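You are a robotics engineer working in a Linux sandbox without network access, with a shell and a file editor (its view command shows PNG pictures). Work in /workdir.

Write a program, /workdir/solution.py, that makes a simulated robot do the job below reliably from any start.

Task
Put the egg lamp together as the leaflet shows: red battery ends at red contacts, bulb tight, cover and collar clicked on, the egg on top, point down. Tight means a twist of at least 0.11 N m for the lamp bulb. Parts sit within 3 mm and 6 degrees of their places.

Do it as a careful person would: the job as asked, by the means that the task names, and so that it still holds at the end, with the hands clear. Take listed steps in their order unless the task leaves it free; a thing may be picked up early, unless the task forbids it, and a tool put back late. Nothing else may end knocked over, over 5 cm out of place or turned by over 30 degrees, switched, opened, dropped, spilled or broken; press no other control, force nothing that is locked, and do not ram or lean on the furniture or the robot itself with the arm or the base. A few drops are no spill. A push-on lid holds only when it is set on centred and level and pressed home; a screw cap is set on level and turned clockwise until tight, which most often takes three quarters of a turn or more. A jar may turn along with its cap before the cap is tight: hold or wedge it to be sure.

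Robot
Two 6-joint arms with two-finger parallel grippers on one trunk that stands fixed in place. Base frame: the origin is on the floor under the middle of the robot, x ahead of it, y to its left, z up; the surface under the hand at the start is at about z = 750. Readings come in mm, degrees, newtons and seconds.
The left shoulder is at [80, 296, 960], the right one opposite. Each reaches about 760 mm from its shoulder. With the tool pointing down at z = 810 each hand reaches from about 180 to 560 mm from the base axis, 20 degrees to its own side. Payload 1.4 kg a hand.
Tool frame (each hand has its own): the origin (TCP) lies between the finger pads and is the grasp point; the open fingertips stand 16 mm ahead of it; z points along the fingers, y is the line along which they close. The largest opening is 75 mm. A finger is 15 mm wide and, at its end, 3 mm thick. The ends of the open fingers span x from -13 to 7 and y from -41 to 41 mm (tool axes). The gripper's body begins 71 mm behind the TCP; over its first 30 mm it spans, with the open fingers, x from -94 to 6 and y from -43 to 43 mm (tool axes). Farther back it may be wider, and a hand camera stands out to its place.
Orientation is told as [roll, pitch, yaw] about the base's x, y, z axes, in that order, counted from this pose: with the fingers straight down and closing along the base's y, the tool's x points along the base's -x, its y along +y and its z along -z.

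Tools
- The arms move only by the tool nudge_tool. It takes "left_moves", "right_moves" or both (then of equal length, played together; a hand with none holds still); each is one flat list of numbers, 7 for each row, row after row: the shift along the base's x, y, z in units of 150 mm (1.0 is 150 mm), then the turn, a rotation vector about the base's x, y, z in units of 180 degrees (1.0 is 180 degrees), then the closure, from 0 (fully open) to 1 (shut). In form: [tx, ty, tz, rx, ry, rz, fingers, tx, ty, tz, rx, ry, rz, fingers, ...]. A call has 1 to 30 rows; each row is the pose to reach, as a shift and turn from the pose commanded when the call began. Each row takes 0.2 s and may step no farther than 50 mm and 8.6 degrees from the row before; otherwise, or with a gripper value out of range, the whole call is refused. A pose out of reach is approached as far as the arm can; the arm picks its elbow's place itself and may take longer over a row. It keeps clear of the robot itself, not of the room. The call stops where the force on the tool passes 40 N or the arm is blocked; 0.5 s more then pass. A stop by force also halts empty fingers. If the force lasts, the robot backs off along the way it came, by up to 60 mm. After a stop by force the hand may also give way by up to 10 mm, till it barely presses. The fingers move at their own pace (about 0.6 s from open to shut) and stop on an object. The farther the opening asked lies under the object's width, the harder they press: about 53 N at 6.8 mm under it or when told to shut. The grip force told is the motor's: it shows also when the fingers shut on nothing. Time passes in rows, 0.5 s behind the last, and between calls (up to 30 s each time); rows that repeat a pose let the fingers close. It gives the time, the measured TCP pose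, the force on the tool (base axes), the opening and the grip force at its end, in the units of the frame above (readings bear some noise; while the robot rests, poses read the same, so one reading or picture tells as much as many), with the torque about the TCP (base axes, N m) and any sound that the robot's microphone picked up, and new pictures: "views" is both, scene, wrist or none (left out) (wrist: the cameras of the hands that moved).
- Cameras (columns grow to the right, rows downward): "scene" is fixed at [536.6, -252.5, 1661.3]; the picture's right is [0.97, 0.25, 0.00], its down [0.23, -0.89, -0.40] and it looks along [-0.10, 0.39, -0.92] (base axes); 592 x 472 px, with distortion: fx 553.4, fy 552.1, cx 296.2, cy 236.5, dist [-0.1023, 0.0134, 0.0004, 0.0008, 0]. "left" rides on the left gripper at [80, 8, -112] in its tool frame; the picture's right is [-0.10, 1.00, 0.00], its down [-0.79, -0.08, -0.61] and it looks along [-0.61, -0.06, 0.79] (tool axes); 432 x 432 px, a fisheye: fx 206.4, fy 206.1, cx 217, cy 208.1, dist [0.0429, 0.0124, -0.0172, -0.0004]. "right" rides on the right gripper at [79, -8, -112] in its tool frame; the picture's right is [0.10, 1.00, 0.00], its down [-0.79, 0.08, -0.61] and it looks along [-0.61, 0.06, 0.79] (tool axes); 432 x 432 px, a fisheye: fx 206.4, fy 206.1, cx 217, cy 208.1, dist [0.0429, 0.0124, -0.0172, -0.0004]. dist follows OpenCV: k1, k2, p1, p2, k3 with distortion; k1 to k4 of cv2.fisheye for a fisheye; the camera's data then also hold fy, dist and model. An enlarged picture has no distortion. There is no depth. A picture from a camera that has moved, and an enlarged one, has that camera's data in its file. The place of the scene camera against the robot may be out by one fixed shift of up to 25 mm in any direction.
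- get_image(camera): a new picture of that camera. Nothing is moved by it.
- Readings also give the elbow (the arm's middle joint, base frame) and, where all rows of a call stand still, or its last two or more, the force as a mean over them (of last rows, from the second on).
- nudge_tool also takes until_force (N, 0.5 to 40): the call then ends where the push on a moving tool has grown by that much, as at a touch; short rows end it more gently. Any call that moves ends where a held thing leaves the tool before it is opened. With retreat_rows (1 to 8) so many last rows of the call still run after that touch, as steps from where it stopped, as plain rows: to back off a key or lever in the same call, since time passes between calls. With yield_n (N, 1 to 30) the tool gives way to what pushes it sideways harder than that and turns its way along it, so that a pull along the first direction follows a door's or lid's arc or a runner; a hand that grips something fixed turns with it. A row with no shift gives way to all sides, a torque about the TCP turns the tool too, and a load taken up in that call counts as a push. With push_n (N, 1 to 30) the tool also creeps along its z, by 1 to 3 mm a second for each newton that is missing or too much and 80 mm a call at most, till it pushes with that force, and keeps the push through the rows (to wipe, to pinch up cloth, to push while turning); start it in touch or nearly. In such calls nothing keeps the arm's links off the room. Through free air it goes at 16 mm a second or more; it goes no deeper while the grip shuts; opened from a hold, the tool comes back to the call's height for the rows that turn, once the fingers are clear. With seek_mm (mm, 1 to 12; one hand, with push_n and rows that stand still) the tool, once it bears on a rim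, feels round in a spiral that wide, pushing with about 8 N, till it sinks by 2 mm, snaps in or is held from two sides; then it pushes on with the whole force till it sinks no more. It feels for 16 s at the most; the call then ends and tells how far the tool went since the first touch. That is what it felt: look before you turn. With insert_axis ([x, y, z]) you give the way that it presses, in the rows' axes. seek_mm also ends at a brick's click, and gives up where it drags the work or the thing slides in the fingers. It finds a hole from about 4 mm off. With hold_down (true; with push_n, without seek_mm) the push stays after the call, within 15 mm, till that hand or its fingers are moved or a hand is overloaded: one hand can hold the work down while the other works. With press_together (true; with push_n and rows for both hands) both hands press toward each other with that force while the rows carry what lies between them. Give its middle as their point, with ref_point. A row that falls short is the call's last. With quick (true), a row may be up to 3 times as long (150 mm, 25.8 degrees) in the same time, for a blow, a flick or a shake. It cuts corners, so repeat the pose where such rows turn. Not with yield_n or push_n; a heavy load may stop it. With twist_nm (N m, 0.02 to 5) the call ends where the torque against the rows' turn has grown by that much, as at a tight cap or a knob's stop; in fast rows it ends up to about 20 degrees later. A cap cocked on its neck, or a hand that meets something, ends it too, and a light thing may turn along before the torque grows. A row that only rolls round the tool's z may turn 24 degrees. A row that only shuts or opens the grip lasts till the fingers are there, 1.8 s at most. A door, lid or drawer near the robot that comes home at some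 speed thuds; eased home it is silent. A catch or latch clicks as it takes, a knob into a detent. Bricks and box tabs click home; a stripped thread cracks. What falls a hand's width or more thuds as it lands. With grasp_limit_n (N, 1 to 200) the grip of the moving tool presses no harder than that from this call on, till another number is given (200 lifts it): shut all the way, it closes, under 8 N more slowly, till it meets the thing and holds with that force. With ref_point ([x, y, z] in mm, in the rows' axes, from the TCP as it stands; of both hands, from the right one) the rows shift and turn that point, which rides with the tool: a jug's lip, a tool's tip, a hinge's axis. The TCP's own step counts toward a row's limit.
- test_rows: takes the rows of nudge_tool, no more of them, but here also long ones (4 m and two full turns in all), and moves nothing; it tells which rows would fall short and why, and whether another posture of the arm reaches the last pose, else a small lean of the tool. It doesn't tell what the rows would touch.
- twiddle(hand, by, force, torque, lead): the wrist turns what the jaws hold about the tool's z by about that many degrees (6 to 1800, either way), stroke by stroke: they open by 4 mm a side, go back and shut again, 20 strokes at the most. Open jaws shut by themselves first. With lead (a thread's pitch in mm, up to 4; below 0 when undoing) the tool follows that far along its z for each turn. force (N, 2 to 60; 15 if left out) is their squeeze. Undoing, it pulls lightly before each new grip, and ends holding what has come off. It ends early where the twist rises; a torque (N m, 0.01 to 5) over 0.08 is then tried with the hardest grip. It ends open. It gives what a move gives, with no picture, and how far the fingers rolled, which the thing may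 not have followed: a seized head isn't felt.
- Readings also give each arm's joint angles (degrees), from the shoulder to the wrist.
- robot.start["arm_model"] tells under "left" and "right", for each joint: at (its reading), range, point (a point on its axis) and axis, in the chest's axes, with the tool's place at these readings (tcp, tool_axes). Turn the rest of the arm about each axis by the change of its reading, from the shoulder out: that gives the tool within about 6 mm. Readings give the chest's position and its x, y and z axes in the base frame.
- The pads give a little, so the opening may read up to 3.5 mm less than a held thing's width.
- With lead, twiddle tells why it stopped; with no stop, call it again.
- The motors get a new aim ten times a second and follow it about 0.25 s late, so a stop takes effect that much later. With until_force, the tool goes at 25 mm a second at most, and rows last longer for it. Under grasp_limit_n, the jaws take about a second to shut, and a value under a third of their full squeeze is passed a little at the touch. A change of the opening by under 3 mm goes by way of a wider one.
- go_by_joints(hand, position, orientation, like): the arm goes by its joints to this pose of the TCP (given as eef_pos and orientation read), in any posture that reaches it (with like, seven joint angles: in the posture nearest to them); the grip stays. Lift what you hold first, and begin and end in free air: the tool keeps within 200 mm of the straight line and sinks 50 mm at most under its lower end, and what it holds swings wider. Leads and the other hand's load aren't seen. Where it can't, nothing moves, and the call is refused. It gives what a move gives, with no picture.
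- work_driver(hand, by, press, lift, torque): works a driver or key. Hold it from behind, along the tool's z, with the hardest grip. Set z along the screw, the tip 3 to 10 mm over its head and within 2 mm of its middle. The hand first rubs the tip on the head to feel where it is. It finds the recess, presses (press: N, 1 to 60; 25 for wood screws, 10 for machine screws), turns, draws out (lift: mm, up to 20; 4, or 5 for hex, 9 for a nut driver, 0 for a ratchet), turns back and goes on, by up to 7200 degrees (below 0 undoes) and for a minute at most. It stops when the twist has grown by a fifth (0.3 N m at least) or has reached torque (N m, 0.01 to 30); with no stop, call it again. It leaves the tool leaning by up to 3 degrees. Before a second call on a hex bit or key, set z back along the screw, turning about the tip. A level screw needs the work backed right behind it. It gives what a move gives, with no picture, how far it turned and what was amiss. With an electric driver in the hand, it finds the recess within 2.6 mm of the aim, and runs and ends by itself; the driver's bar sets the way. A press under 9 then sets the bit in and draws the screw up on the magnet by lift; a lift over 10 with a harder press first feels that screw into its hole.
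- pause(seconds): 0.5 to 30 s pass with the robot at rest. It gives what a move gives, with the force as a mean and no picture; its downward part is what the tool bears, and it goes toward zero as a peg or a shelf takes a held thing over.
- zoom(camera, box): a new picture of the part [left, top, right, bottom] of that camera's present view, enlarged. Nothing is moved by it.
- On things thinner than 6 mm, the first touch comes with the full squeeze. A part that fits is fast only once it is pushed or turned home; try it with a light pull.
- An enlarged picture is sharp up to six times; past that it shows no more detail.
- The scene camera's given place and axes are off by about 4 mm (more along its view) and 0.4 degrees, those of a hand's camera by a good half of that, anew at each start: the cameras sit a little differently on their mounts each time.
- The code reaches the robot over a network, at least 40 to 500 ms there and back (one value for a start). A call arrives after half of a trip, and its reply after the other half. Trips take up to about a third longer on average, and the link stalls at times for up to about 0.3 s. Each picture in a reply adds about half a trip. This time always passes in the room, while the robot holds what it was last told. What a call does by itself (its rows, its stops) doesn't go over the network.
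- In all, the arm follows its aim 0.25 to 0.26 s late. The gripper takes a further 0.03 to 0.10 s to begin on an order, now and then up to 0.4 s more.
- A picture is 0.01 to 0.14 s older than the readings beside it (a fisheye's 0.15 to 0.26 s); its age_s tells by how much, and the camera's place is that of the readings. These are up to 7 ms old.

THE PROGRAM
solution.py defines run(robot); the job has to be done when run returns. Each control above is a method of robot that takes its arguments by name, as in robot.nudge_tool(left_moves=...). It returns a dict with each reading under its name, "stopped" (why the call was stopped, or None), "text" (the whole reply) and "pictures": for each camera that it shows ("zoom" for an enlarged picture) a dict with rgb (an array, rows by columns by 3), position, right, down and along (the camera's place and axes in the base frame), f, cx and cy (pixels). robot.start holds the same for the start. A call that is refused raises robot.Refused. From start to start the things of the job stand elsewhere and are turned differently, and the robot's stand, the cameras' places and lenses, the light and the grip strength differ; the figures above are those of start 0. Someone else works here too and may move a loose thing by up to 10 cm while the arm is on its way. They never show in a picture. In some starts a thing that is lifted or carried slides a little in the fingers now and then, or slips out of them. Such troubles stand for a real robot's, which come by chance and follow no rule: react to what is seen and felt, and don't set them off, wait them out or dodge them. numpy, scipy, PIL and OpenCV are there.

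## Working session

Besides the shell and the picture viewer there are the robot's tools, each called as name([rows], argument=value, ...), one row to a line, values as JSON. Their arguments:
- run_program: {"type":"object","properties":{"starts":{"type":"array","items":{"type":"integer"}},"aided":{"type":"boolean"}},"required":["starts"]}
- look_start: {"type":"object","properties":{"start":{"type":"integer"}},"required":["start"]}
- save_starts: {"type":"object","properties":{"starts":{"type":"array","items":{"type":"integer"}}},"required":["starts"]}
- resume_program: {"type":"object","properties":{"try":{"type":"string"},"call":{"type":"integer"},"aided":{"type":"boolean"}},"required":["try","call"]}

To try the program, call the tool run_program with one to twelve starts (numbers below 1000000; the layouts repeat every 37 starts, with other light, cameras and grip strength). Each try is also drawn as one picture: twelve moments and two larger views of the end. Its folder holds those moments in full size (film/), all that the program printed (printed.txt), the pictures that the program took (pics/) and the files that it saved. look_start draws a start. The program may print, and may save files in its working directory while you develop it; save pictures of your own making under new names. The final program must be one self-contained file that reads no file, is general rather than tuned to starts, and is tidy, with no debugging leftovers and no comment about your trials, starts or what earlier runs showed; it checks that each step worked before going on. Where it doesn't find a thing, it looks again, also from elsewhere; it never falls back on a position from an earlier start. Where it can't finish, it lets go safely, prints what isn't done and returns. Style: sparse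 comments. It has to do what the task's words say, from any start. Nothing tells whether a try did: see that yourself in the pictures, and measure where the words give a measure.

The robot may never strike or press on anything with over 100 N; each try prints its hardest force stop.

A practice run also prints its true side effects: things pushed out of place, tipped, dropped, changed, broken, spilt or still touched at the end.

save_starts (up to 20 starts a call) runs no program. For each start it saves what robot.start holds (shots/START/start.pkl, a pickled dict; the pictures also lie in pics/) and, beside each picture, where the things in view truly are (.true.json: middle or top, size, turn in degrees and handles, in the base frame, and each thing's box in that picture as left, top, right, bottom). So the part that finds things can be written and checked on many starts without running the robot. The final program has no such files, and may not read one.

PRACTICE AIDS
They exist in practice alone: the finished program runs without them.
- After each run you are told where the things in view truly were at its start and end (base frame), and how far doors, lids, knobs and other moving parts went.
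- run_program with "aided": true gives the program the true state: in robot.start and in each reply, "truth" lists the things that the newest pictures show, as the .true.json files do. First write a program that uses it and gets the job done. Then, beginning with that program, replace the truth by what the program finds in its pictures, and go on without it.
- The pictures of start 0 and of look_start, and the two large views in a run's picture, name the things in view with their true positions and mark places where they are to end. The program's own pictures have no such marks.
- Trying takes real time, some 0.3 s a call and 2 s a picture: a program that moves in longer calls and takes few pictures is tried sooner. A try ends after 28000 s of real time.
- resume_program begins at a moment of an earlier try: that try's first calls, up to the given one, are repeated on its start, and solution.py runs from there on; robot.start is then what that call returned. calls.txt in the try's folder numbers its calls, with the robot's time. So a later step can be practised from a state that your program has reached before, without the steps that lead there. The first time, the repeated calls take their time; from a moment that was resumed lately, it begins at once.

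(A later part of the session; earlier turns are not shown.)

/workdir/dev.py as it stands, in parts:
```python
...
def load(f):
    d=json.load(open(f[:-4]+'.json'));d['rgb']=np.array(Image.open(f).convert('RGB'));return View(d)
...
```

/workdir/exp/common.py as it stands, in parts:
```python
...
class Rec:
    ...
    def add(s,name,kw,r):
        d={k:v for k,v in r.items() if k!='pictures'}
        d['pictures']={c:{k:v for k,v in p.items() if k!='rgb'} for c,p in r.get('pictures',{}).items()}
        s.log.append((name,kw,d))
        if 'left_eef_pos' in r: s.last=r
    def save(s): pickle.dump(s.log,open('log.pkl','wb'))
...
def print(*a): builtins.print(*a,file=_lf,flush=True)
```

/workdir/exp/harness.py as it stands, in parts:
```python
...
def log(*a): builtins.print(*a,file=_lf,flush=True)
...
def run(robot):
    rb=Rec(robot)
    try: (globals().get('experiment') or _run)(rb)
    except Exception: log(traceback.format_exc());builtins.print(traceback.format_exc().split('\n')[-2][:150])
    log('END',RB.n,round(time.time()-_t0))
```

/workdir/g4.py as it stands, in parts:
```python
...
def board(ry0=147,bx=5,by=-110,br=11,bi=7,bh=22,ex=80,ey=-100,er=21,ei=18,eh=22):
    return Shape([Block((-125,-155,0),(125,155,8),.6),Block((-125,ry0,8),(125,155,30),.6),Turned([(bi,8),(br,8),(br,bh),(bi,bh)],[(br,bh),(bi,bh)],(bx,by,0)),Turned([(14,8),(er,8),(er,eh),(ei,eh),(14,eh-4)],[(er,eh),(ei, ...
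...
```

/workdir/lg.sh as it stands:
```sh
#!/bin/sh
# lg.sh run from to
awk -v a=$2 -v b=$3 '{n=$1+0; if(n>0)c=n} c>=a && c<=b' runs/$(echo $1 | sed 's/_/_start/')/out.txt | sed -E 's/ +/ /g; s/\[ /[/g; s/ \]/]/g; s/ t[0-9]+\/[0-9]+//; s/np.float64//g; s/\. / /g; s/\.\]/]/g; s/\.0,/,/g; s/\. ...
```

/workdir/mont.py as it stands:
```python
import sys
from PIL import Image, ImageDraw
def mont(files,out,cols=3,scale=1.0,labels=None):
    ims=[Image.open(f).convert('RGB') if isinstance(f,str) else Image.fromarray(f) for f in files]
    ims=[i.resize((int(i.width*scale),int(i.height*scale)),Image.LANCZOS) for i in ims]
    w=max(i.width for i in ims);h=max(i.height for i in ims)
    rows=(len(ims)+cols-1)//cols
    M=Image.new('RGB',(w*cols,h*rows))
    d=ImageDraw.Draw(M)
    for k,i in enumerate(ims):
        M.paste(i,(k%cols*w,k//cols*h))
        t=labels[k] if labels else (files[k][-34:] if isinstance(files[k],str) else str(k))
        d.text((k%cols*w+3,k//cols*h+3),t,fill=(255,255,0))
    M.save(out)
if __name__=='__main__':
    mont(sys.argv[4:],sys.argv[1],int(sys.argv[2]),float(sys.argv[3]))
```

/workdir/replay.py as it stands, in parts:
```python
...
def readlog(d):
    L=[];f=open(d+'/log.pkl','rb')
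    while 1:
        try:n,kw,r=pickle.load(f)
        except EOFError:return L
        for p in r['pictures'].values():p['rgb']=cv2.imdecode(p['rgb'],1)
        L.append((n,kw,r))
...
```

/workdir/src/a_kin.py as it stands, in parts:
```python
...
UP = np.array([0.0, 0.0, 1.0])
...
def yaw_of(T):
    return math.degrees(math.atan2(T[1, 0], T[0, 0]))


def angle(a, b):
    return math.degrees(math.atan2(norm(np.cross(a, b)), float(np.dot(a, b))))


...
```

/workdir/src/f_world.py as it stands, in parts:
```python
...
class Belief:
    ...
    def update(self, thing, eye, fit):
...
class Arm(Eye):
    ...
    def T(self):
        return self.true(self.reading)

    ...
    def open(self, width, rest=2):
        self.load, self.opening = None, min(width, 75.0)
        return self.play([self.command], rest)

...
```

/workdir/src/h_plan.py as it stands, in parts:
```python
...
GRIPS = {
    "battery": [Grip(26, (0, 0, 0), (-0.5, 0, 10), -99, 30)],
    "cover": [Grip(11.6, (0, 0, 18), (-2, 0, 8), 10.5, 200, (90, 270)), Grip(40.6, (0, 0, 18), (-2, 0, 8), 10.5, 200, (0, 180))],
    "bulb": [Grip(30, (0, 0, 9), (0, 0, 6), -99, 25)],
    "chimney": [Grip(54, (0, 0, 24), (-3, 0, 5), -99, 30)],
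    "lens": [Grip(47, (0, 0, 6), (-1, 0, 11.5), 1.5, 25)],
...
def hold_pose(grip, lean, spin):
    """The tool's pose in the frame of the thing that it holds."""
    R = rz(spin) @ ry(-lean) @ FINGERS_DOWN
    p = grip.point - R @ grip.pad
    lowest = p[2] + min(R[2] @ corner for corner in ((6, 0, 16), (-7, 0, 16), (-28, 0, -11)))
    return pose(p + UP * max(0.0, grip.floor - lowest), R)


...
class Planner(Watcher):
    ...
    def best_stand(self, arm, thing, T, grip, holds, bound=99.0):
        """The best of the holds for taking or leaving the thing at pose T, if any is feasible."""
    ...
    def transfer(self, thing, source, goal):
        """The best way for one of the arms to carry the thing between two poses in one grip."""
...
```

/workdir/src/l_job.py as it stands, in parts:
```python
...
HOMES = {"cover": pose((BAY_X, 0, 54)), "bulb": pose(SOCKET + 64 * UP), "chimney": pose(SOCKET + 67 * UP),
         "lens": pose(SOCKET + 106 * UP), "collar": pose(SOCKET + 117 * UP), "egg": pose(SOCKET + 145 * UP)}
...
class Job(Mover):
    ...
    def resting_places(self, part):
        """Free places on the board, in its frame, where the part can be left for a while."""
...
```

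View /workdir/runs/011_start18/film.png

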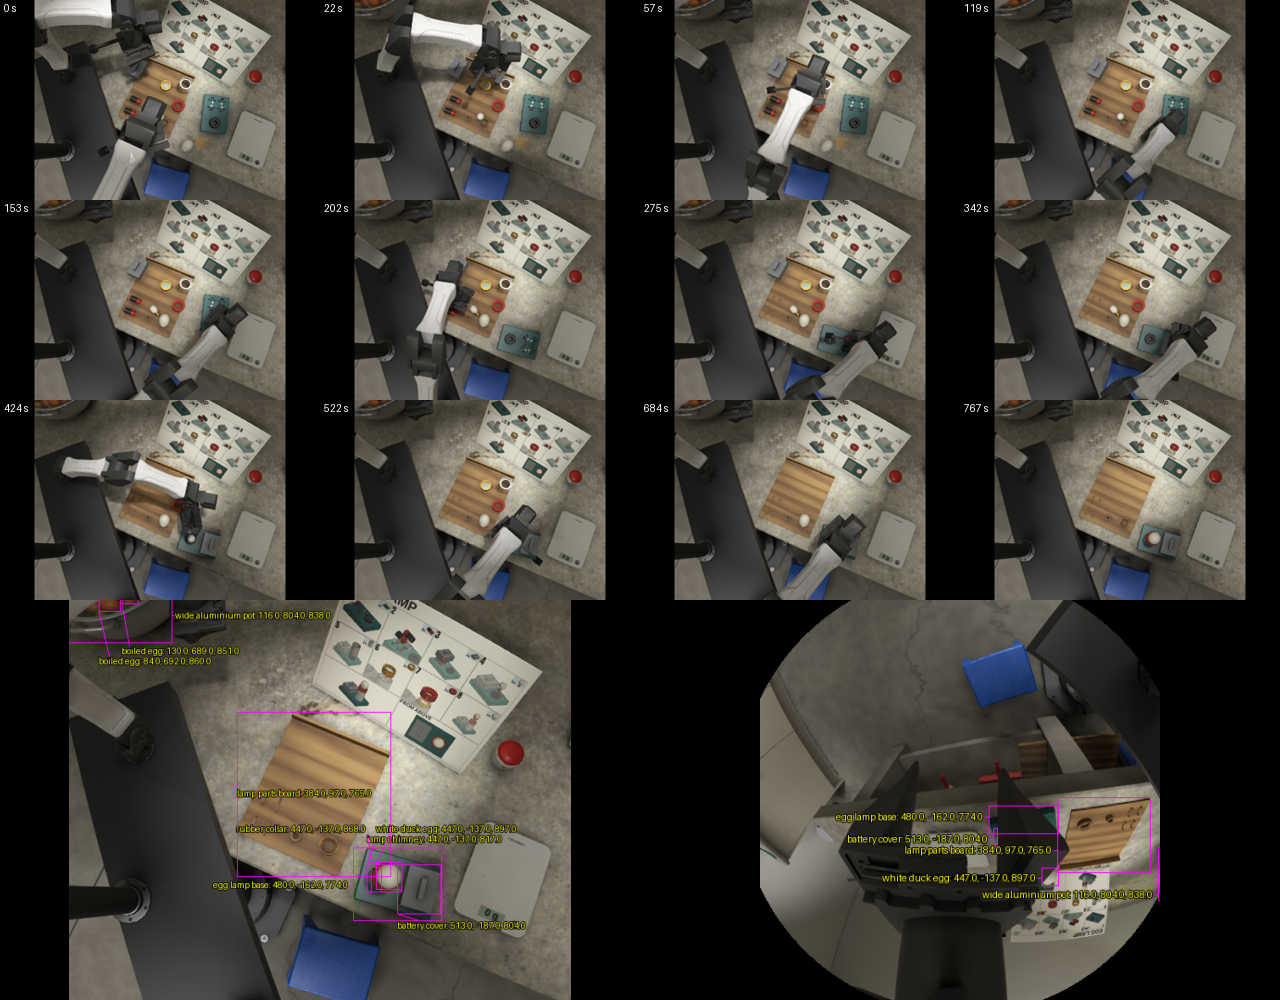

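```bash
cd /workdir && cat track.py show.py; python3 track.py 011_18 bulb "duck egg" | head -30; ./lg.sh 011_18 24 42 230
```

```text
"""track.py run name: true places of a thing whenever they change"""
import sys,pickle
f=open('runs/'+sys.argv[1].replace('_','_start')+'/log.pkl','rb');last={};i=0
while 1:
    try:n,kw,r=pickle.load(f)
    except EOFError:break
    for name in sys.argv[2:]:
        t=[([int(c) for c in t['centre']],int(t['yaw']),t['tilt']) for t in r.get('truth') or [] if t['name'].endswith(name)]
        if t and r['pictures'] and t!=last.get(name):print(i,name,*t,end='; ');last[name]=t
    i+=1
print()
"""show.py cols scale run:call ...  -> tmp/a.png"""
import sys
from dev import *
from replay import readlog
ims=[];C={}
for a in sys.argv[3:]:
    d,i=a.split(':');d='runs/'+d.replace('_','_start')
    C[d]=C.get(d) or readlog(d);i=int(i)
    while not C[d][i][2]['pictures']:i+=1
    ims.append(bright(list(C[d][i][2]['pictures'].values())[0]['rgb']))
mont(ims,'tmp/a.png',int(sys.argv[1]),float(sys.argv[2]),sys.argv[3:])
0 bulb ([363, -1, 784], 121, 0); 0 duck egg ([425, -160, 772], -58, 76); 32 duck egg ([426, -160, 788], -59, 76); 34 bulb ([362, 0, 785], 121, 1); 34 duck egg ([370, -35, 809], 10, 46); 36 bulb ([350, 34, 773], -160, 90); 36 duck egg ([370, -32, 805], 11, 45); 44 duck egg ([371, -24, 791], 2, 58); 159 bulb ([348, 34, 791], -160, 90); 162 bulb ([447, -135, 835], -92, 3); 164 bulb ([443, -137, 828], -93, 1); 171 bulb ([447, -136, 814], -93, 0); 182 bulb ([447, -136, 813], 63, 0); 193 bulb ([447, -136, 811], -143, 0); 204 bulb ([447, -136, 810], 12, 0); 215 bulb ([446, -137, 808], 168, 0); 228 bulb ([446, -137, 807], 88, 0); 307 duck egg ([369, -23, 809], 1, 58); 310 duck egg ([444, -134, 914], -80, 5); 312 duck egg ([445, -136, 912], -80,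 5); 319 duck egg ([447, -137, 897], -80, 2); 
 24 sight right board True [0.73, 0.73, 0.73] d[-0.2 -1.4 -0.5 -0.1 -0.1 0.4] |err [-0 -0 0] tilt 0.0 true [384, 97, 765] t0 y-45.0
 24 register True nofit [0.3 0.4 -1.4 -3.7 1.3 1.1 -7.1 2.2 -0.6 -0.5 0.8 0 0.2 0.1 -0.2]
 24 sight right base True [0.76, 0.76] d[-0.3 0.7 -0.2 -0.1 -0 -0] |err [-0.5 0.6 0.5] tilt 0.0 true [595, -75, 774] t0 y-120.0
 24 edge [0.82] d[-2.3 -2.1 -3.2 0.1 0.1 0.1] -44.9398683667309 205.4916049549043
 24 search scale True [0.95] d[0.4 0.6 -0.3 -0.1 -0.2 -0.1] |err [0.2 0.1 0] tilt 0.0 true [707, -240, 759] t0 y-45.0
 24 search collar True [0.82] d[-1.5 2.4 0.4 0.6 1 -6] |err [0.5 0.4 0.4] tilt 1.2 true [457, 19, 769] t0 y55.0
 24 search battery True [0.77] d[-0.7 -0.4 1.2 -0 -0 -5.1] |err [0.3 -0.4 0.2] tilt 90.0 true [287, 113, 774] t11 y-45.0
 24 search battery True [0.79] d[0.8 0.8 0.8 0.1 0.1 -5] |err [0.8 -0.2 -0.2] tilt 90.2 true [244, 70, 774] t11 y-45.0
 24 search lens True [0.76] d[1.6 1.7 0.9 -0.7 1.1 -5.3] |err [-0.4 -0.3 0.9] tilt 1.3 true [438, 127, 769] t0 y-136.0
 24 search cover True [0.8] d[0.6 -4.7 6.2 -6.3 -6.9 -4.3] |err [0.6 -0.7 1.3] tilt 9.3 true [344, 253, 782] t10 y130.0
 24 search chimney True [0.73] d[0.3 -2.7 -1.7 -0.7 1.7 -6.7] |err [-0.7 0.4 -1.7] tilt 1.8 true [515, 89, 797] t0 y76.0
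 24 search egg True [0.76, 0.63, 0.58] d[0.3 -1.3 0.6 -3.2 -8.3 -5.4] |err [-0.6 0.7 0.6] tilt 70.2 true [425, -160, 772] t76 y-58.0
 24 search bulb True [0.83] d[-0.8 -1.6 0.3 0.1 -0 -8] |err [0.2 0.4 0.8] tilt 0.1 true [363, -1, 784] t0 y121.0
CHECKPOINT survey 24
 way 5.6 (array([480.1, -163.2]), -120, 135)
 way 29.4 (array([551.4, -99.8]), -120, 120)
 24 TAKE egg right 45 cost 2.0 lean 60 tilt 12 63
25 r 15 at [445.7 -145.3 822] q [23 63 49 83 95 -1] lag [0.2 1 0.5 0.4 0.1 0.4] F [-1.9, -0.5, -0.5] w 63.0 0.0 
 26 sight right egg True [0.96] d[-2.1 -3.5 0.3 1.6 -2.6 -1.2] |err [-2.3 -2.2 1.1] tilt 67.1 true [425, -160, 772] t76 y-58.0
27 r 11 at [439.3 -156.5 781.8] q [22 58 66 68 95 0] lag [0.5 0.4 1.3 -0.3 -0.1 -0.1] F [0.1, 0.1, 0.1] w 63.0 0.1 
 28 sight right egg True [0.72, 0.72, 0.71] d[0.7 0.2 -2.6 1.4 -0.3 0.3] |err [-1.7 -2.1 -1.3] tilt 66.3 true [425, -160, 772] t76 y-58.0
29 r 1 at [438.6 -157.9 777.1] q [22 58 68 66 94 -1] lag [-0.6 -0.8 -0.9 -0.3 0.3 -0.1] F [0.9, 0.1, 0] w 63.0 0.1 
30 r 1 at [440.4 -156.7 778.2] q [22 57 68 65 94 -1] lag [1.1 0.4 -0 0.1 -0.2 -0.1] F [0.9, 0.4, 0.6] w 45.0 13.7 {'grasp_limit_n': 10} 
31 r 4 at [440.2 -157 794.8] q [22 56 67 68 94 -1] lag [0.9 0.1 -3.4 0.1 -0.1 -0.1] F [0.2, -0.2, -1.4] w 45.0 13.6 
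 32 load True [0.94] d[-1.2 -0.5 -0.8 4.4 -9.9 0.6] in hand [-0 0 7.2] [-43.1 -0.5 -37.8] |err [-2.3 -2.4 -0.1] tilt 54.9 true [426, -160, 788] t76 y-59.0
33 r 17 at [386.3 -31.6 813.1] q [29 40 92 41 56 -34] lag [-0.5 -1.6 -2.5 -0.7 0.4 -0.2] F [0.7, -0.8, -1.2] w 45.0 13.2 
 34 load True [0.9] d[0.2 0.1 -0.3 -0 -0.2 0] in hand [-0.1 -0.2 7.5] [-43.1 -0.3 -37.8] |err [-0.6 2.4 -1.7] tilt 28.6 true [370, -35, 809] t46 y10.0
 34 sight right board True [0.84, 0.84, 0.84] d[-1.2 2.8 -0.8 0 -0.1 0.4] |err [0 -0 0] tilt 0.0 true [384, 97, 765] t0 y-45.0
35 r 2 at [386 -29.8 809.6] q [29 40 93 40 56 -34] lag [-0.3 -1.5 0.4 -0.4 -0 -0.1] F [-0.2, -0.2, -0.3] w 45.0 13.8 
 36 load True [0.89] d[0 0 0.1 0.2 0.1 -0.1] in hand [-0.2 -0.2 7.5] [-42.9 -0.5 -37.9] |err [-0.7 -0.5 -1.4] tilt 28.2 true [370, -32, 805] t45 y11.0
 36 sight right board True [0.83, 0.83, 0.83] d[-0.3 -0.1 -0.6 -0 -0 0] |err [0 -0 0] tilt 0.0 true [384, 97, 765] t0 y-45.0
37 r 1 at [386.1 -29.9 807.8] q [29 41 93 40 56 -34] lag [0.2 -1.4 0.6 -0.2 -0 -0.2] F [0.2, -0.7, 0.3] w 45.0 13.4 
38 r 4 at [386.3 -27.7 800.3] q [29 42 94 38 55 -34] lag [0.4 0.8 3 0.5 -0.1 -0.2] F [0.2, -0.3, 4.1] w 45.0 13.6 
39 r 2 at [387.3 -24.5 796.7] q [29 42 93 37 55 -34] lag [1.5 4.1 3.4 1.2 -0.1 -0.2] F [2, -0.6, 5.7] w 45.1 10.1 
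 39 SET egg at [78.1 -96 40.7] want [80 -100 39]
40 r 3 at [387.6 -24.3 797.2] q [29 42 94 37 55 -34] lag [0.3 0.2 0.4 0.2 -0 -0.2] F [1.5, 0.9, 2.3] w 45.1 10.1 
41 r 1 at [381.1 -22.2 800.5] q [29 42 94 38 53 -33] lag [-6 2.4 4.1 1 1.9 -0.5] F [-1.6, -1.8, 6.8] w 62.3 0.1 
42 r 9 at [392.2 -49.3 830.8] q [26 38 92 45 54 -38] lag [-0.7 0.2 -1.6 0 0.3 -0.1] F [0.4, -0.3, -0.9] w 62.8 0.0 
 way 5.5 (array([480.4, -161]), -120, 135)
 way 5.5 (array([480.4, -161]), -120, 135)
 42 TAKE base right 47 cost 0.7 lean 25 tilt 25 65
```

```bash
cd /workdir && ./lg.sh 011_0 22 42 330
```

```text
 22 sight right board True [0.7, 0.7, 0.7] d[3.9 1.3 -1.4 -0.6 0.2 0.1] |err [0 -0 0] tilt 0.0 true [400, 128, 765] t0 y-43.0
 22 register True nofit [-0.6 1.3 -3.8 -4 -1 4 -46.5 -7.3 -7.1 -1.5 -0.4 0.5 0.2 0 0.1]
 22 sight right base True [0.7, 0.7] d[-0.2 -0.8 -1.3 0.2 0 0.2] |err [0.6 1.4 0.5] tilt 0.0 true [619, -14, 774] t0 y12.0
23 r 14 at [403.2 1.4 916] q [43 55 38 84 92 -58] lag [0.5 1.3 1 0.2 -0 -0.5] F [0.8, 0.1, 1] w 74.9 0.0 
 24 sight right board True [0.71, 0.71, 0.71] d[-1.9 0.1 0.3 -0.2 0.6 0.6] |err [0 -0 0] tilt 0.0 true [400, 128, 765] t0 y-43.0
 24 register True nofit [-0.7 1.2 -4.1 -3.6 -0.9 4 -47.1 -6.1 -9.1 0.1 -0.3 0.3 0 -0.2 -0.2]
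 24 sight right base True [0.83, 0.83] d[0.5 1.1 -0.8 0.1 0.1 0.4] |err [0.7 1.4 0.5] tilt 0.0 true [619, -14, 774] t0 y12.0
 24 edge [0.9] d[-0.1 -0 -1.2 0 0 -0.1] -44.71596646049292 171.7060615710562
 24 search scale True [0.92] d[-2.1 -6.4 0.6 -0.1 -0.2 0.2] |err [2 2.2 -0] tilt 0.0 true [707, -240, 759] t0 y-45.0
 24 search collar True [0.82] d[0.1 1.8 0.7 -0.1 0.7 -8.1] |err [0.2 -0.1 0.7] tilt 0.7 true [455, 70, 769] t0 y-43.0
 24 search battery True [0.76] d[-1.1 0.2 1.2 0.1 0.1 -3.2] |err [0.9 -1 0.2] tilt 90.1 true [302, 141, 774] t11 y-43.0
 24 search battery True [0.77] d[2 0.6 1 0 0.1 -3.1] |err [1.1 -0.6 -0] tilt 90.1 true [261, 97, 774] t11 y-43.0
 24 search lens True [0.76] d[-1.8 0.3 1.1 -0.7 0.8 5.7] |err [0.1 -0.7 1.1] tilt 1.0 true [406, 205, 769] t0 y-117.0
 24 search cover True [0.78] d[-0.3 -3.5 6.4 -4.7 -5.8 -3.2] |err [-0.6 -0.7 1.4] tilt 7.5 true [325, 260, 781] t8 y-49.0
 24 search chimney True [0.75] d[2.3 0.6 -0.7 -0.2 0.5 2.5] |err [0.3 -0.3 -0.7] tilt 0.5 true [482, 169, 797] t0 y32.0
 24 search egg True [0.77] d[0.8 2.9 0.8 -2.2 0.9 -4.2] |err [1.1 -0.2 0.8] tilt 2.4 true [365, -34, 789] t0 y70.0
 24 search bulb True [0.82] d[0.1 1.1 0.9 -0.1 -0.2 7.1] |err [1.3 -1 1.4] tilt 0.2 true [355, 58, 784] t0 y56.0
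CHECKPOINT survey 24
 way 5.1 (array([453.5, -155.6]), 12, 132)
 way 5.1 (array([453.5, -155.6]), 12, 132)
 24 TAKE base right 14 cost 1.8 lean 30 tilt 30 21
25 r 16 at [525 -57.5 825] q [27 55 60 41 93 -1] lag [-0.9 -1.4 -0.5 -0.2 0.3 0.3] F [-0.1, 0, -0.2] w 21.3 0.2 
 26 sight right base True [0.83, 0.83, 0.83] d[4.6 -1.8 -4.4 -0.2 0 -0.1] |err [4.5 0.7 0.5] tilt 0.0 true [619, -14, 774] t0 y12.0
27 r 8 at [538.4 -52.2 806.6] q [27 61 54 41 93 -1] lag [-2.4 -0.1 1.8 0.1 0.4 0.4] F [-1.8, -1, 0.5] w 21.3 0.0 
 28 sight right base True [0.84, 0.84, 0.84] d[0.4 0.5 -0.8 -0 -0 0] |err [5 1.4 0.5] tilt 0.0 true [619, -14, 774] t0 y12.0
29 r 1 at [539.1 -52.3 806.9] q [27 61 55 41 93 -1] lag [-1.9 -0.3 1.8 0.1 0.1 0.3] F [-1.1, 0.8, 2.1] w 13.7 53.0 {'grasp_limit_n': 200} 
30 r 14 at [481.7 -95.9 806] q [25 42 92 21 92 -3] lag [8.2 4.8 0.2 1 -1.9 0.4] F [5.2, 3.5, -0.4] w 13.7 53.0 
31 r 3 at [481.4 -95.7 805.4] q [25 42 92 21 92 -2] lag [-0.3 0.2 -0.5 -0 0.2 -0.1] F [-2.6, 0.1, -0.1] w 13.7 52.9 
32 r 1 at [480.9 -95.8 804.9] q [25 42 92 20 92 -2] lag [-0.9 0.1 -1 0 0.1 -0.1] F [0.3, -0.2, 0] w 20.8 0.0 
33 r 5 at [470.2 -99.5 825.6] q [25 37 95 22 92 -3] lag [0.3 1.3 -0.8 0.3 -0.3 0.1] F [1.8, 0.8, -1.2] w 20.8 0.0 
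 34 sight right base True [0.79, 0.79, 0.79] d[-4.1 3.7 -3.1 -0.1 0.2 3.3] |err [5.9 1.6 0.5] tilt 0.0 true [558, -54, 774] t0 y15.0
 way 4.9 (array([466.5, -150.7]), 15, 120)
 way 4.9 (array([466.5, -150.7]), 15, 120)
 34 TAKE base right 47 cost 3.7 lean 35 tilt 35 65
35 r 12 at [564.5 -47.9 824.1] q [27 64 47 41 97 5] lag [-1.8 0.6 0.3 -0.1 0.2 0.1] F [-1.4, -0.5, 0.4] w 65.2 0.1 
 36 sight right base True [0.83, 0.83, 0.42] d[-2 0.2 -1.3 -0.1 0.1 0.1] |err [4.4 2 0.5] tilt 0.0 true [558, -54, 774] t0 y15.0
37 r 8 at [580.6 -43.6 796.9] q [27 74 34 45 97 5] lag [-1.9 -0.5 -0.4 -0.2 0.4 -0.3] F [0.6, 0.2, 4] w 65.3 0.0 
 38 sight right base True [0.81, 0.44, 0.44] d[6.9 1.7 0.2 -0 0 -0.1] |err [10.9 3.6 0.5] tilt 0.0 true [558, -54, 774] t0 y15.0
39 r 3 at [582.1 -43.6 790.4] q [26 81 19 53 97 5] lag [-5.8 -1.4 -6.2 -0.6 1.3 -0.1] F [1.8, 1.3, -1.2] w 65.2 0.0 
40 r 1 at [595.8 -37.1 812.1] q [26 80 18 51 97 5] lag [8.9 5.7 13.5 1.2 -2.7 -0.2] F [-4.2, -1.7, 9.7] w 0.0 40.7 {'grasp_limit_n': 200} 
 40 TROUBLE the fingers missed the base
41 r 3 at [615.5 -27.7 837] q [26 79 19 45 97 5] lag [21.3 10.5 22.1 2.9 -5.7 -0] F [-4.1, -1.3, 19] w 0.0 40.8 
Traceback (most recent call last):
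 File "solution.py", line 1755, in persist
 return action(*arguments)
 File "solution.py", line 1639, in draw_base_near
 elif not self.drag_base(way, [BOSS_GRIP], 35):
 ~~~~~~~~~~~~~~^^^^^^^^^^^^^^^^^^^^^^
 File "solution.py", line 1592, in drag_base
 self.take(arm, base, grip, stand)
 ~~~~~~~~~^^^^^^^^^^^^^^^^^^^^^^^^
 File "solution.py", line 1828, in f
 def f(*a,**k):g(*a,**k);return old(*a,**k)
 ~~~^^^^^^^^
 File "solution.py", line 1425, in take
 raise Trouble("the fingers missed the %s" % thing.name)
<run_path>.Trouble: the fingers missed the base

During handling of the above exception, another exception occurred:

Traceback (most recent call last):
 File "solution.py", line 1865, in run
 try: (globals().get('experiment') or _run)(rb)
 ~~~~~~~~~~~~~~~~~~~~~~~~~~~~~~~~~~~~~^^^^
 File "solution.py", line 1871, in experiment
 j.persist(j.draw_base_near);checkpoint(j,'base')
 ~~~~~~~~~^^^^^^^^^^^^^^^^^^
 File "solution.py", line 1759, in persist
 self.recover(trouble)
 ~~~~~~~~~~~~^^^^^^^^^
 File "solution.py", line 1828, in f
 def f(*a,**k):g(*a,**k);return old(*a,**k)
 ~~~^^^^^^^^
 File "solution.py", line 1739, in recover
 arm.open(arm.width + 12)
 ~~~~~~~~^^^^^^^^^^^^^^^^
 File "solution.py", line 973, in open
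 return self.play([self.command], rest)
 ~~~~~~~~~^^^^^^^^^^^^^^^^^^^^^^
 File "solution.py", line 1804, in f
 r=old(*a,**k);after(r,*a,**k);return r
 File "solution.py", line 932, in play
 raise Trouble(reply["stopped"])
<run_path>.Trouble: stopped in row 3 (right hand): the force on the tool passed its limit at 44 N (the readings are from after the stop); the commanded pose is now the measured one

END 42 267
```

```bash
cd /workdir && python3 show.py 4 0.7 011_0:26 011_0:28 011_0:36 011_0:38; cat replay.py; python3 - <<'E'
import pickle
f=open('/workdir/runs/011_start0/log.pkl','rb');i=0
while 1:
    try:n,kw,r=pickle.load(f)
    except EOFError:break
    if i>=35 and n=='nudge_tool':
        print(i,[round(x,3) for x in kw['right_moves'][-7:]],r['right_eef_pos'],r['right_orientation'],r['right_joint angles'],r['right_wrist_force'],[l for l in r['text'].split('\n') if not l.startswith(('left','right','chest','clock'))])
    i+=1
E
```

```text
"""replay.py rundir [code=own|new[:exp]] [calls a-b,..]: rerun the program on logged replies, drawing fits to tmp/a.png"""
import sys,pickle,glob,copy,numpy as np,cv2
from mont import mont
def readlog(d):
    L=[];f=open(d+'/log.pkl','rb')
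    while 1:
        try:n,kw,r=pickle.load(f)
        except EOFError:return L
        for p in r['pictures'].values():p['rgb']=cv2.imdecode(p['rgb'],1)
        L.append((n,kw,r))
class Done(BaseException):pass
class Fake:
    class Refused(Exception):pass
    def __init__(s,L,last):s.L=L;s.i=0;s.start=L[0][2];s.last=last
    def __getattr__(s,name):
        def f(**kw):
            s.i+=1
            if s.i>=len(s.L) or s.i>s.last or s.L[s.i][0]!=name:raise Done(s.i,name)
            return s.L[s.i][2]
        return f
def replay(d,code='own',want=(),last=9999,out='tmp/out.txt',crop=400,tag=None):
    import dev
    ims=[];labs=[]
    def DRAW(n,t,views,st,shape,T,screens):
        if n in want and (tag is None or any(x in t for x in tag.split(','))):
            for v,(vT,sc) in list(zip(views,st))[::-1][:3]:
                v=copy.copy(v);v.T=vT;v.screens=sc;ims.append(dev.draw(v,[(shape,T,screens)],2 if v.dist is None else 4,crop));labs.append(f'{d[-8:]} {n} {t}')
    src=open(d+'/solution.py').read() if code=='own' else ''.join(open(f).read() for f in sorted(glob.glob('src/*.py'))+['exp/harness.py']+[f'exp/{e}.py' for e in code.split(':')[1:]])
    open('tmp/replayed.py','w').write(src)
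    G=dict(OUT=out,DRAW=DRAW);exec(compile(src,'tmp/replayed.py','exec'),G)
    try:G['run'](Fake(readlog(d),last))
    except Done as e:print('stopped',e)
    return G,ims,labs
if __name__=='__main__':
    want=[i for r in (sys.argv[3].split(',') if len(sys.argv)>3 else []) for i in range(int(r.split('-')[0]),int(r.split('-')[-1])+1)]
    G,ims,labs=replay(sys.argv[1],sys.argv[2] if len(sys.argv)>2 else 'own',want,max(want or [9999]),tag=sys.argv[4] if len(sys.argv)>4 else None)
    if ims:mont(ims[:20],'tmp/a.png',min(5,len(ims)),1 if len(ims)<=10 else .85,labs)
35 [0.677, 0.373, -0.03, -0.0, -0.017, -0.039, 0.133] [584.3, -54.0, 810.6] [-4.6, -28.0, 21.5] [26.8, 63.9, 0.0, 47.5, 41.1, 97.1, 4.7] [-1.4, -0.5, 0.4] []
37 [0.112, 0.04, -0.169, 0.0, -0.0, 0.001, 0.133] [601.0, -49.0, 784.6] [-4.6, -27.9, 21.2] [26.5, 73.4, 0.0, 34.4, 44.7, 97.1, 4.7] [0.6, 0.2, 4.0] []
39 [0.05, 0.014, 0.004, -0.0, 0.0, -0.001, 0.133] [604.5, -47.9, 779.4] [-4.7, -26.8, 21.3] [26.5, 81.2, 0.0, 19.6, 52.9, 97.1, 4.6] [1.8, 1.3, -1.2] []
40 [0.0, 0.0, 0.0, 0.0, 0.0, 0.0, 1.0] [619.2, -40.8, 799.1] [-4.4, -31.2, 21.1] [26.5, 81.5, 0.0, 15.7, 52.1, 97.2, 4.6] [-4.2, -1.7, 9.7] []
41 [0.059, 0.038, 0.09, 0.007, -0.015, -0.001, 1.0] [640.5, -30.3, 821.2] [-3.6, -37.6, 20.6] [26.5, 81.2, 0.0, 13.8, 47.9, 97.2, 4.7] [-4.1, -1.3, 19.0] []
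42 [0.0, 0.0, 0.0, 0.0, 0.0, 0.0, 0.84] [665.4, -13.7, 876.6] [-1.8, -47.5, 19.4] [26.8, 78.4, 0.0, 11.9, 42.6, 97.3, 5.0] [1.1, 1.1, 4.8] ['stops so far: 1, the hardest at 44 N', 'stopped in row 3 (right hand): the force on the tool passed its limit at 44 N (the readings are from after the stop); the commanded pose is now the measured one']
```

View /workdir/tmp/a.png

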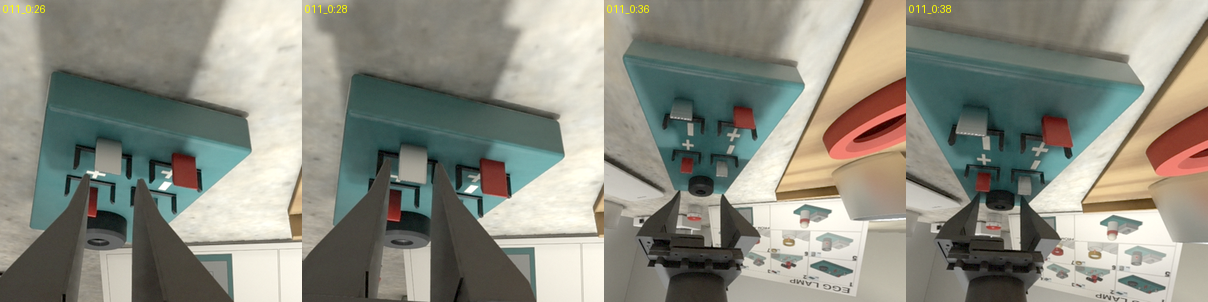

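```bash
cd /workdir && cat > ev.sh <<'E'
#!/bin/sh
# ev.sh run [pattern]: the main events
grep -E "${2:-TAKE|SET|CHECK |TROUBLE|FINAL|heard|way}" runs/$(echo $1 | sed 's/_/_start/')/out.txt | sed -E 's/ +/ /g; s/np.float64//g; s/ t[0-9]+\/[0-9]+ .*(heard.*)/ \1/; s/\[ /[/g; s/ \]/]/g; s/\.0([],)])/\1/g; s/array//' | cut -c1-${3:-130}
E
chmod +x ev.sh; for s in 2 12 7; do echo == $s; ./ev.sh 011_$s | grep -v battery; done; echo == 3; ./ev.sh 011_3 | grep -v battery | head -60
```

```text
== 2
 way 5.8 (([474.9, -139.5]), 55, 130)
 way 6.7 (([484.9, -149.5]), 55, 130)
 24 TAKE base right 47 cost 0.7 lean 25 tilt 25 65
 way 4.7 (([475.4, -139.1]), 116, 131)
 way 5.6 (([485.4, -159.1]), 116, 131)
 35 TAKE base right 47 cost 0.0 lean 10 tilt 10 65
 83 TAKE cover left 40.6 cost 0.6 lean 10 tilt 14 59
 98 SET cover at [-44.9 -104.9 37.6] want [-45. -105. 34.]
 101 TAKE cover right 11.6 cost 0.0 lean 10 tilt 10 30
117 heard: snap
 117 SET cover at [-42.2 0.9 54.4] want [-42. 0. 54.]
 121 CHECK cover [-42.6 1.2 57.2] [0.9 -1.4 57.3] TRUE [([-42, 1.3, 54], 0, -1)]
 121 TAKE bulb right 30 cost 0.0 lean 10 tilt 10 48
 135 SET bulb at [41.6 -0.5 63.6] want [42. 0. 64.]
 138 CHECK bulb [42. -0. 64.4] [-0.1 0.3 57.3] TRUE [([41.9, 0.1, 64], 0, 0)]
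 138 TAKE bulb right 30 cost 0.0 lean 0 tilt 0 48
 140 TROUBLE the bulb is not where it was
 way 4.7 (([470.8, -131.6]), 129, 129)
 146 TAKE bulb right 30 cost 1.3 lean 60 tilt 20 37
 148 TROUBLE the bulb is not where it was
 way 4.7 (([470.8, -131.6]), 129, 129)
 159 TROUBLE no hand can bring the bulb to its place
 way 4.7 (([470.8, -131.6]), 129, 129)
 162 TROUBLE no hand can bring the bulb to its place
 way 4.7 (([470.8, -131.6]), 129, 129)
 164 TROUBLE no hand can bring the bulb to its place
 way 4.7 (([470.8, -131.6]), 129, 129)
== 12
 way 24.1 (([553.1, -120.4]), 35, 140)
 way 29.1 (([573.1, -140.4]), 35, 140)
 24 TAKE egg right 45 cost 0.5 lean 20 tilt 21 63
 39 SET egg at [80.3 -100. 40.7] want [80. -100. 39.]
 way 23.7 (([551.7, -119.]), 35, 140)
 way 23.7 (([551.7, -119.]), 35, 140)
 42 TAKE base right 14 cost 2.9 lean 40 tilt 40 32
 way 23.5 (([551.3, -119.4]), 34, 139)
 way 23.5 (([551.3, -119.4]), 34, 139)
 53 TAKE base right 14 cost 1.3 lean 25 tilt 25 21
 way 22.3 (([548.1, -122.8]), 43, 133)
 way 22.3 (([548.1, -122.8]), 43, 133)
 63 TAKE base right 47 cost 2.3 lean 35 tilt 35 65
 74 TROUBLE the base is not where it was
 way 21.1 (([547.6, -123.2]), 117, 132)
 way 21.1 (([547.6, -123.2]), 117, 132)
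 way 24.3 (([557.5, -123.3]), 117, 132)
 way 24.3 (([557.6, -123.3]), 117, 132)
 121 TAKE cover left 11.6 cost 0.1 lean 10 tilt 10 30
 136 SET cover at [-75.1 14.3 34.9] want [-75. 15. 34.]
 139 TAKE cover right 11.6 cost 2.8 lean 40 tilt 40 30
156 heard: snap
 156 SET cover at [-41.7 0.8 54.6] want [-42. 0. 54.]
 160 CHECK cover [-42.4 1.2 55.1] [-0.3 0.2 57.3] TRUE [([-42, 0.5, 54], 0, 0)]
 way 24.3 (([557.8, -124.7]), 117, 132)
 160 TAKE bulb right 30 cost 0.3 lean 20 tilt 19 48
 162 TROUBLE the bulb is not where it was
 way 24.3 (([557.8, -124.7]), 117, 132)
 169 TAKE bulb left 30 cost 2.5 lean 50 tilt 30 37
 185 SET bulb at [42. 0.5 63.9] want [42. 0. 64.]
 188 CHECK bulb [43.4 0.7 65.4] [-0. -0.2 57.3] TRUE [([41.1, -0, 64], 0, 15)]
 188 TROUBLE the bulb is out of reach
 190 TROUBLE the bulb is out of reach
 192 TROUBLE the bulb is out of reach
 194 TROUBLE the bulb is out of reach
== 7
 way 6.6 (([483. , -163.5]), -101, -131)
 way 6.6 (([483. , -163.5]), -101, -131)
 24 TAKE base right 47 cost 1.4 lean 30 tilt 30 65
 way 6.3 (([490. , -188.9]), -144, 126)
 way 6.3 (([490. , -188.9]), -144, 126)
 35 TAKE base right 47 cost 0.0 lean 10 tilt 10 65
 45 TROUBLE the base is not where it was
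 way 5.3 (([490.4, -188.6]), 157, 127)
 way 5.3 (([490.4, -188.6]), 157, 127)
 52 TAKE base right 47 cost 0.0 lean 10 tilt 10 65
 way 5.0 (([490.4, -188.6]), 142, 127)
 way 5.0 (([490.4, -188.6]), 142, 127)
 62 TAKE base right 47 cost 0.0 lean 10 tilt 10 65
 way 5.0 (([490.4, -188.6]), 142, 127)
 way 5.0 (([490.4, -188.6]), 142, 127)
 72 TAKE base right 47 cost 0.0 lean 10 tilt 10 65
 way 5.0 (([490.3, -188.7]), 142, 127)
 way 5.0 (([490.3, -188.7]), 142, 127)
 82 TAKE base right 47 cost 0.0 lean 10 tilt 10 65
 way 5.0 (([490.3, -188.7]), 142, 127)
 way 5.0 (([490.3, -188.7]), 142, 127)
 92 TAKE base right 47 cost 0.0 lean 10 tilt 10 65
 way 5.0 (([490. , -188.9]), 141, 126)
 way 5.0 (([490. , -188.9]), 141, 126)
 102 TAKE base right 47 cost 0.0 lean 10 tilt 10 65
 way 5.0 (([497.8, -191.4]), 141, 141)
 way 5.0 (([490. , -188.9]), 141, 126)
 way 5.0 (([490. , -188.9]), 141, 126)
 131 TAKE base right 47 cost 0.0 lean 10 tilt 10 65
 way 5.0 (([489.9, -188.9]), 141, 126)
 way 5.0 (([489.9, -188.9]), 141, 126)
 141 TAKE base right 47 cost 0.0 lean 10 tilt 10 65
 way 5.0 (([497.8, -191.4]), 141, 141)
 way 5.0 (([490.1, -188.8]), 141, 126)
 way 5.0 (([490.1, -188.8]), 141, 126)
 172 TAKE base right 47 cost 0.0 lean 10 tilt 10 65
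 way 5.0 (([489.9, -188.9]), 141, 126)
 way 5.0 (([489.9, -188.9]), 141, 126)
 182 TAKE base right 47 cost 0.0 lean 10 tilt 10 65
 way 5.0 (([497.7, -191.6]), 141, 141)
 192 TAKE cover left 40.6 cost 0.2 lean 10 tilt 13 59
 201 TROUBLE there is no place to leave the cover
 way 5.0 (([497.7, -191.6]), 141, 141)
 203 TROUBLE there is no place to leave the cover
 way 5.0 (([497.7, -191.6]), 141, 141)
 205 TROUBLE there is no place to leave the cover
 way 5.0 (([497.7, -191.6]), 141, 141)
 207 TROUBLE there is no place to leave the cover
 way 5.0 (([497.7, -191.6]), 141, 141)
 209 TROUBLE there is no place to leave the cover
 way 5.0 (([497.7, -191.6]), 141, 141)
== 3
 way 6.2 (([463.1, -90.6]), -145, 140)
 way 6.2 (([463.1, -90.6]), -145, 140)
 24 TAKE base right 47 cost 2.8 lean 40 tilt 40 65
 way 6.2 (([457.3, -86.4]), -141, 129)
 way 6.2 (([457.3, -86.4]), -141, 129)
 35 TAKE base right 47 cost 0.7 lean 25 tilt 25 65
 way 4.6 (([461.5, -92.4]), 137, 137)
 way 4.6 (([461.5, -92.4]), 137, 137)
 way 4.6 (([461.5, -92.5]), 137, 137)
 way 4.6 (([461.4, -92.5]), 137, 137)
 way 4.6 (([461.4, -92.5]), 137, 137)
 86 TAKE base right 47 cost 0.0 lean 10 tilt 10 65
 way 4.6 (([461.6, -92.3]), 137, 137)
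 97 TAKE cover left 11.6 cost 0.0 lean 10 tilt 10 30
 112 SET cover at [74.4 -104.4 35.4] want [75. -105. 34.]
 115 TAKE cover right 11.6 cost 0.6 lean 20 tilt 20 30
136 heard: snap
 136 SET cover at [-41.8 1.6 54.2] want [-42. 0. 54.]
 140 CHECK cover [-42.2 0.8 55.] [-0.1 0.2 57.3] TRUE [([-41.8, 0.1, 54], 0, 179)]
 way 4.7 (([460.4, -95.5]), 137, 137)
 way 4.7 (([460.4, -95.5]), 137, 137)
 140 TAKE base right 47 cost 0.0 lean 10 tilt 10 65
 way 4.7 (([460.4, -95.5]), 137, 137)
 way 4.7 (([460.4, -95.5]), 137, 137)
 150 TAKE base right 47 cost 0.0 lean 10 tilt 10 65
 way 4.7 (([460.5, -95.4]), 137, 137)
 way 4.7 (([460.5, -95.4]), 137, 137)
 160 TAKE base right 47 cost 0.0 lean 10 tilt 10 65
 way 4.7 (([460.5, -95.4]), 137, 137)
 way 4.7 (([460.5, -95.4]), 137, 137)
 170 TAKE base right 47 cost 0.0 lean 10 tilt 10 65
 way 4.7 (([460.5, -95.4]), 137, 137)
 way 4.7 (([460.5, -95.4]), 137, 137)
 180 TAKE base right 47 cost 0.0 lean 10 tilt 10 65
 way 4.7 (([460.5, -95.4]), 137, 137)
 way 4.7 (([460.5, -95.4]), 137, 137)
 190 TAKE base right 47 cost 0.0 lean 10 tilt 10 65
 200 TAKE bulb right 30 cost 0.0 lean 10 tilt 9 48
 215 SET bulb at [42.7 0.1 63.8] want [42. 0. 64.]
 219 CHECK bulb [42.1 0.4 65.2] [0. -0.2 57.3] TRUE [([42.4, -0.8, 64], 0, -60)]
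 219 TAKE bulb right 30 cost 0.0 lean 0 tilt 0 48
 229 CHECK bulb [42. -0.2 64.] [-0.7 -0. 57.3] TRUE [([42.4, -0.8, 64], 0, -109)]
 229 TAKE bulb right 30 cost 0.0 lean 0 tilt 0 48
 240 CHECK bulb [42. -0.1 63.7] [-0.9 0.1 57.3] TRUE [([42.4, -0.8, 64], 0, -158)]
 240 TAKE bulb right 30 cost 0.0 lean 0 tilt 0 48
 250 CHECK bulb [41.8 0. 63.6] [-0.6 0.1 57.3] TRUE [([42.4, -0.8, 63], 0, 151)]
 250 TAKE bulb right 30 cost 0.0 lean 0 tilt 0 48
 260 CHECK bulb [41.8 -0.1 63.2] [-0.6 0. 57.3] TRUE [([41.8, -0.1, 63], 0, 102)]
 260 TAKE bulb right 30 cost 0.0 lean 0 tilt 0 48
 271 CHECK bulb [41.8 0. 62.8] [-0.6 -0. 57.3] TRUE [([41.8, -0.1, 63], 0, 53)]
 271 TAKE bulb right 30 cost 0.0 lean 0 tilt 0 48
 282 CHECK bulb [41.8 -0. 62.4] [-0.7 -0. 57.3] TRUE [([41.8, 0.7, 62], 0, 5)]
 282 TAKE bulb right 30 cost 0.0 lean 0 tilt 0 48
 294 CHECK bulb [42.1 -0.2 62.6] [0.3 -0.1 57.3] TRUE [([41.8, 0.7, 62], 0, -44)]
 294 TAKE bulb right 30 cost 0.0 lean 0 tilt 0 48
 305 CHECK bulb [41.7 0.1 62.3] [-0.7 0. 57.3] TRUE [([41.8, 0.7, 61], 0, -98)]
 305 TAKE bulb right 30 cost 0.0 lean 0 tilt 0 48
 315 CHECK bulb [41.9 0. 61.2] [-0.7 -0. 57.3] TRUE [([41.8, 0.7, 61], 0, -148)]
 315 TROUBLE the bulb does not come tight
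 318 TAKE bulb right 30 cost 0.0 lean 0 tilt 0 48
```

```bash
cd /workdir && cat > st.py <<'E'
"""from st import *; j=state('011_5',257): the job as it stood at a checkpoint"""
from dev import *
from replay import readlog
def state(run,n):
    d='runs/'+run.replace('_','_start');L=readlog(d);st=pickle.load(open(f'{d}/state_{n}.pkl','rb'))
    k=max(i for i in range(n+1) if 'left_eef_pos' in L[i][2])
    class R: start={**L[k][2],'pictures':L[0][2]['pictures']}
    j=Job(R);M=[j.scene,j.left,j.right,j.board,j.base,j.scale]+j.parts
    j.belief.P=st['P'];j.belief.slots={M[i]:v for i,v in st['slots'].items()};j.mounted={M[i]:v for i,v in st['mounted'].items()}
    vars(j).update(st['job']);j.fixed=[M[i] for i in st['fixed']]
    for m,dd in zip(M,st['M']):vars(m).update(dd)
    j.L=L;j.named={p.name:p for p in j.parts}
    return j
E
cat > tmp/d1.py <<'E'
from st import *
j=state('011_5',257);egg=j.named['egg'];g=GRIPS['egg'][0]
print(egg.T[:3,3],angle(egg.T[:3,2],UP),j.base.T[:3,3])
for arm in (j.right,j.left):
  for lean in range(-40,71,10):
    H=[hold_pose(g,lean,s) for s in g.spins]
    print(arm.name,lean,[ (lambda s:s and round(s.cost,1))(j.best_stand(arm,egg,T,g,H)) for T in (egg.T,j.base.T@HOMES['egg'],j.board.T@j.resting_places(egg)[0])],end='; ')
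  print()
j=state('011_7',[int(f.split('_')[-1][:-4]) for f in sorted(glob.glob('runs/011_start7/state_*'),key=os.path.getmtime)][-1]);c=j.named['cover']
print(c.T[:3,3],[p[:3,3] for p in j.resting_places(c)])
for p in j.resting_places(c):
    a=j.transfer(c,c.T,j.board.T@p);print(p[:2,3],round(yaw_of(p)),a.cost,j.transfer(c,j.board.T@p,j.base.T@HOMES['cover']).cost)
E
PYTHONPATH=. python3 tmp/d1.py; python3 track.py 011_12 bulb "duck egg"; ./lg.sh 011_7 192 201 200; ./lg.sh 011_2 138 146 200
```

```text
0 bulb ([438, 67, 784], -10, 0); 0 duck egg ([525, 1, 789], -124, 0); 32 duck egg ([524, 0, 803], -125, 0); 34 duck egg ([483, 6, 809], -129, 3); 36 duck egg ([482, 6, 802], -129, 3); 44 duck egg ([482, 7, 790], -129, 4); 103 bulb ([389, 83, 773], -21, 90); 177 bulb ([390, 84, 788], -23, 90); 180 bulb ([530, -88, 835], 131, 3); 182 bulb ([530, -88, 832], 131, 3); 188 bulb ([532, -90, 814], 131, 0); 
 192 sight right base True [0.8, 0.8, 0.8] d[10.9 6.4 0.5 0 0.1 14.3] |err [-3.3 -1 0.5] tilt 0.0 true [508, -167, 774] t0 y141.0
 way 5.0 (array([497.7, -191.6]), 141, 141)
 192 TAKE cover left 40.6 cost 0.2 lean 10 tilt 13 59
193 r 18 at [279.7 -441.6 972.4] q [-25 -3 108 70 90 -50] lag [1.2 -0 -0.9 -0.3 -0 -0.2] F [1.5, -0.4, 0.2] w 65.1 0.1 
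194 l 16 at [369.2 239 834.6] q [6 16 121 33 91 27] lag [-0.1 -0.2 1.7 -0.2 0.2 -0.5] F [-0.7, 0, 0.9] w 58.8 0.0 
 195 sight left cover True [0.7, 0.7, 0.7] d[1.2 0.7 -0.3 -0.6 -0.5 -0.8] |err [-0.5 -0.3 1.3] tilt 5.6 true [374, 251, 781] t6 y20.0
196 l 7 at [374 240.2 809.9] q [6 20 122 28 91 27] lag [-1.2 -0 0.6 0.2 0.2 0.2] F [0.3, 0.4, 0.5] w 58.8 0.0 
 197 sight left cover True [0.72, 0.71, 0.71] d[-0.4 1.6 -0.3 -0.5 -0 0.1] |err [-0.8 1.2 1] tilt 6.0 true [374, 251, 781] t6 y20.0
198 l 1 at [373.8 242 808.1] q [5 21 123 27 90 26] lag [-1.2 0.1 -0.9 0.3 0 0.4] F [-0.8, 0.7, -1.1] w 58.8 0.0 
199 l 1 at [374.6 241.9 808.4] q [5 21 122 27 90 26] lag [-0.4 -0 -0.6 0.2 0 0.2] F [0.1, 0.1, 0] w 43.3 49.7 {'grasp_limit_n': 200} 
200 l 6 at [375.7 241.5 840.5] q [5 17 119 34 90 26] lag [0.8 -0.4 -0.5 0.2 0 0.2] F [0.8, -0.5, -1.7] w 43.3 50.2 
 201 load True [0.76] d[-0.2 -0.2 -0 -0.6 0.2 -0] in hand [0.5 -0.2 26.8] [-10.4 0.7 -56.3] |err [-0.1 1.4 1.5] tilt 6.3 true [375, 251, 813] t6 y20.0
 201 TROUBLE there is no place to leave the cover
 way 5.0 (array([497.7, -191.6]), 141, 141)
 138 sight right base True [0.86, 0.86, 0.86] d[0.2 0.6 0.6 -0.1 -0.1 0] |err [4.3 2.2 0.5] tilt 0.0 true [510, -143, 774] t0 y130.0
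 138 sight right bulb True [0.92] d[-0.7 0 0.8 0.1 -0.1 0] |err [4.4 2.5 0.4] tilt 0.3 true [483, -111, 814] t0 y130.0
 138 CHECK bulb [42 -0 64.4] [-0.1 0.3 57.3] TRUE [([41.9, 0.1, 64], 0, 0.0)]
 138 TAKE bulb right 30 cost 0.0 lean 0 tilt 0 48
139 r 22 at [478.2 -118.5 864] q [23 70 22 88 93 16] lag [0.5 -0.8 0.4 0.2 -0.3 0.1] F [1.3, 0.3, -0.2] w 47.7 0.2 
 140 sight right bulb False [0.18, 0.17, 0.14] d[-8.7 -6.7 -0.1 0.5 -0 -0] |err [4.4 2.5 0.4] tilt 0.0 true [483, -111, 814] t0 y130.0
 140 TROUBLE the bulb is not where it was
143 r 7 at [475.1 -129.8 914.5] q [22 52 44 77 93 20] lag [-0.2 -0.8 -0.5 -0.3 -0.1 0.2] F [-3.2, -0.3, -0.6] w 47.7 0.1 
145 r 14 at [457.3 -104.4 913.6] q [30 50 47 76 93 -31] lag [-0.8 -0.2 -1.5 0.1 0.2 -0.4] F [1.2, 0.5, 1.1] w 47.7 0.0 
 146 search bulb True [0.48, 0.44, 0.4] d[0.6 -1.2 0.6 0.1 0.1 -4] |err [-135 -0.3 -49.3] tilt 80.2 true [483, -111, 814] t0 y130.0
 way 4.7 (array([470.8, -131.6]), 129, 129)
 146 TAKE bulb right 30 cost 1.3 lean 60 tilt 20 37Traceback (most recent call last):
  File "/workdir/tmp/d1.py", line 1, in <module>
    from st import *
  File "/workdir/st.py", line 2, in <module>
    from dev import *
  File "/workdir/dev.py", line 4, in <module>
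    for f in sorted(glob.glob('/workdir/src/*.py')): exec(compile(open(f).read(),f,'exec'))
                                                     ~~~~^^^^^^^^^^^^^^^^^^^^^^^^^^^^^^^^^^
  File "/workdir/src/a_kin.py", line 6, in <module>
    import cv2
ModuleNotFoundError: No module named 'cv2'
```

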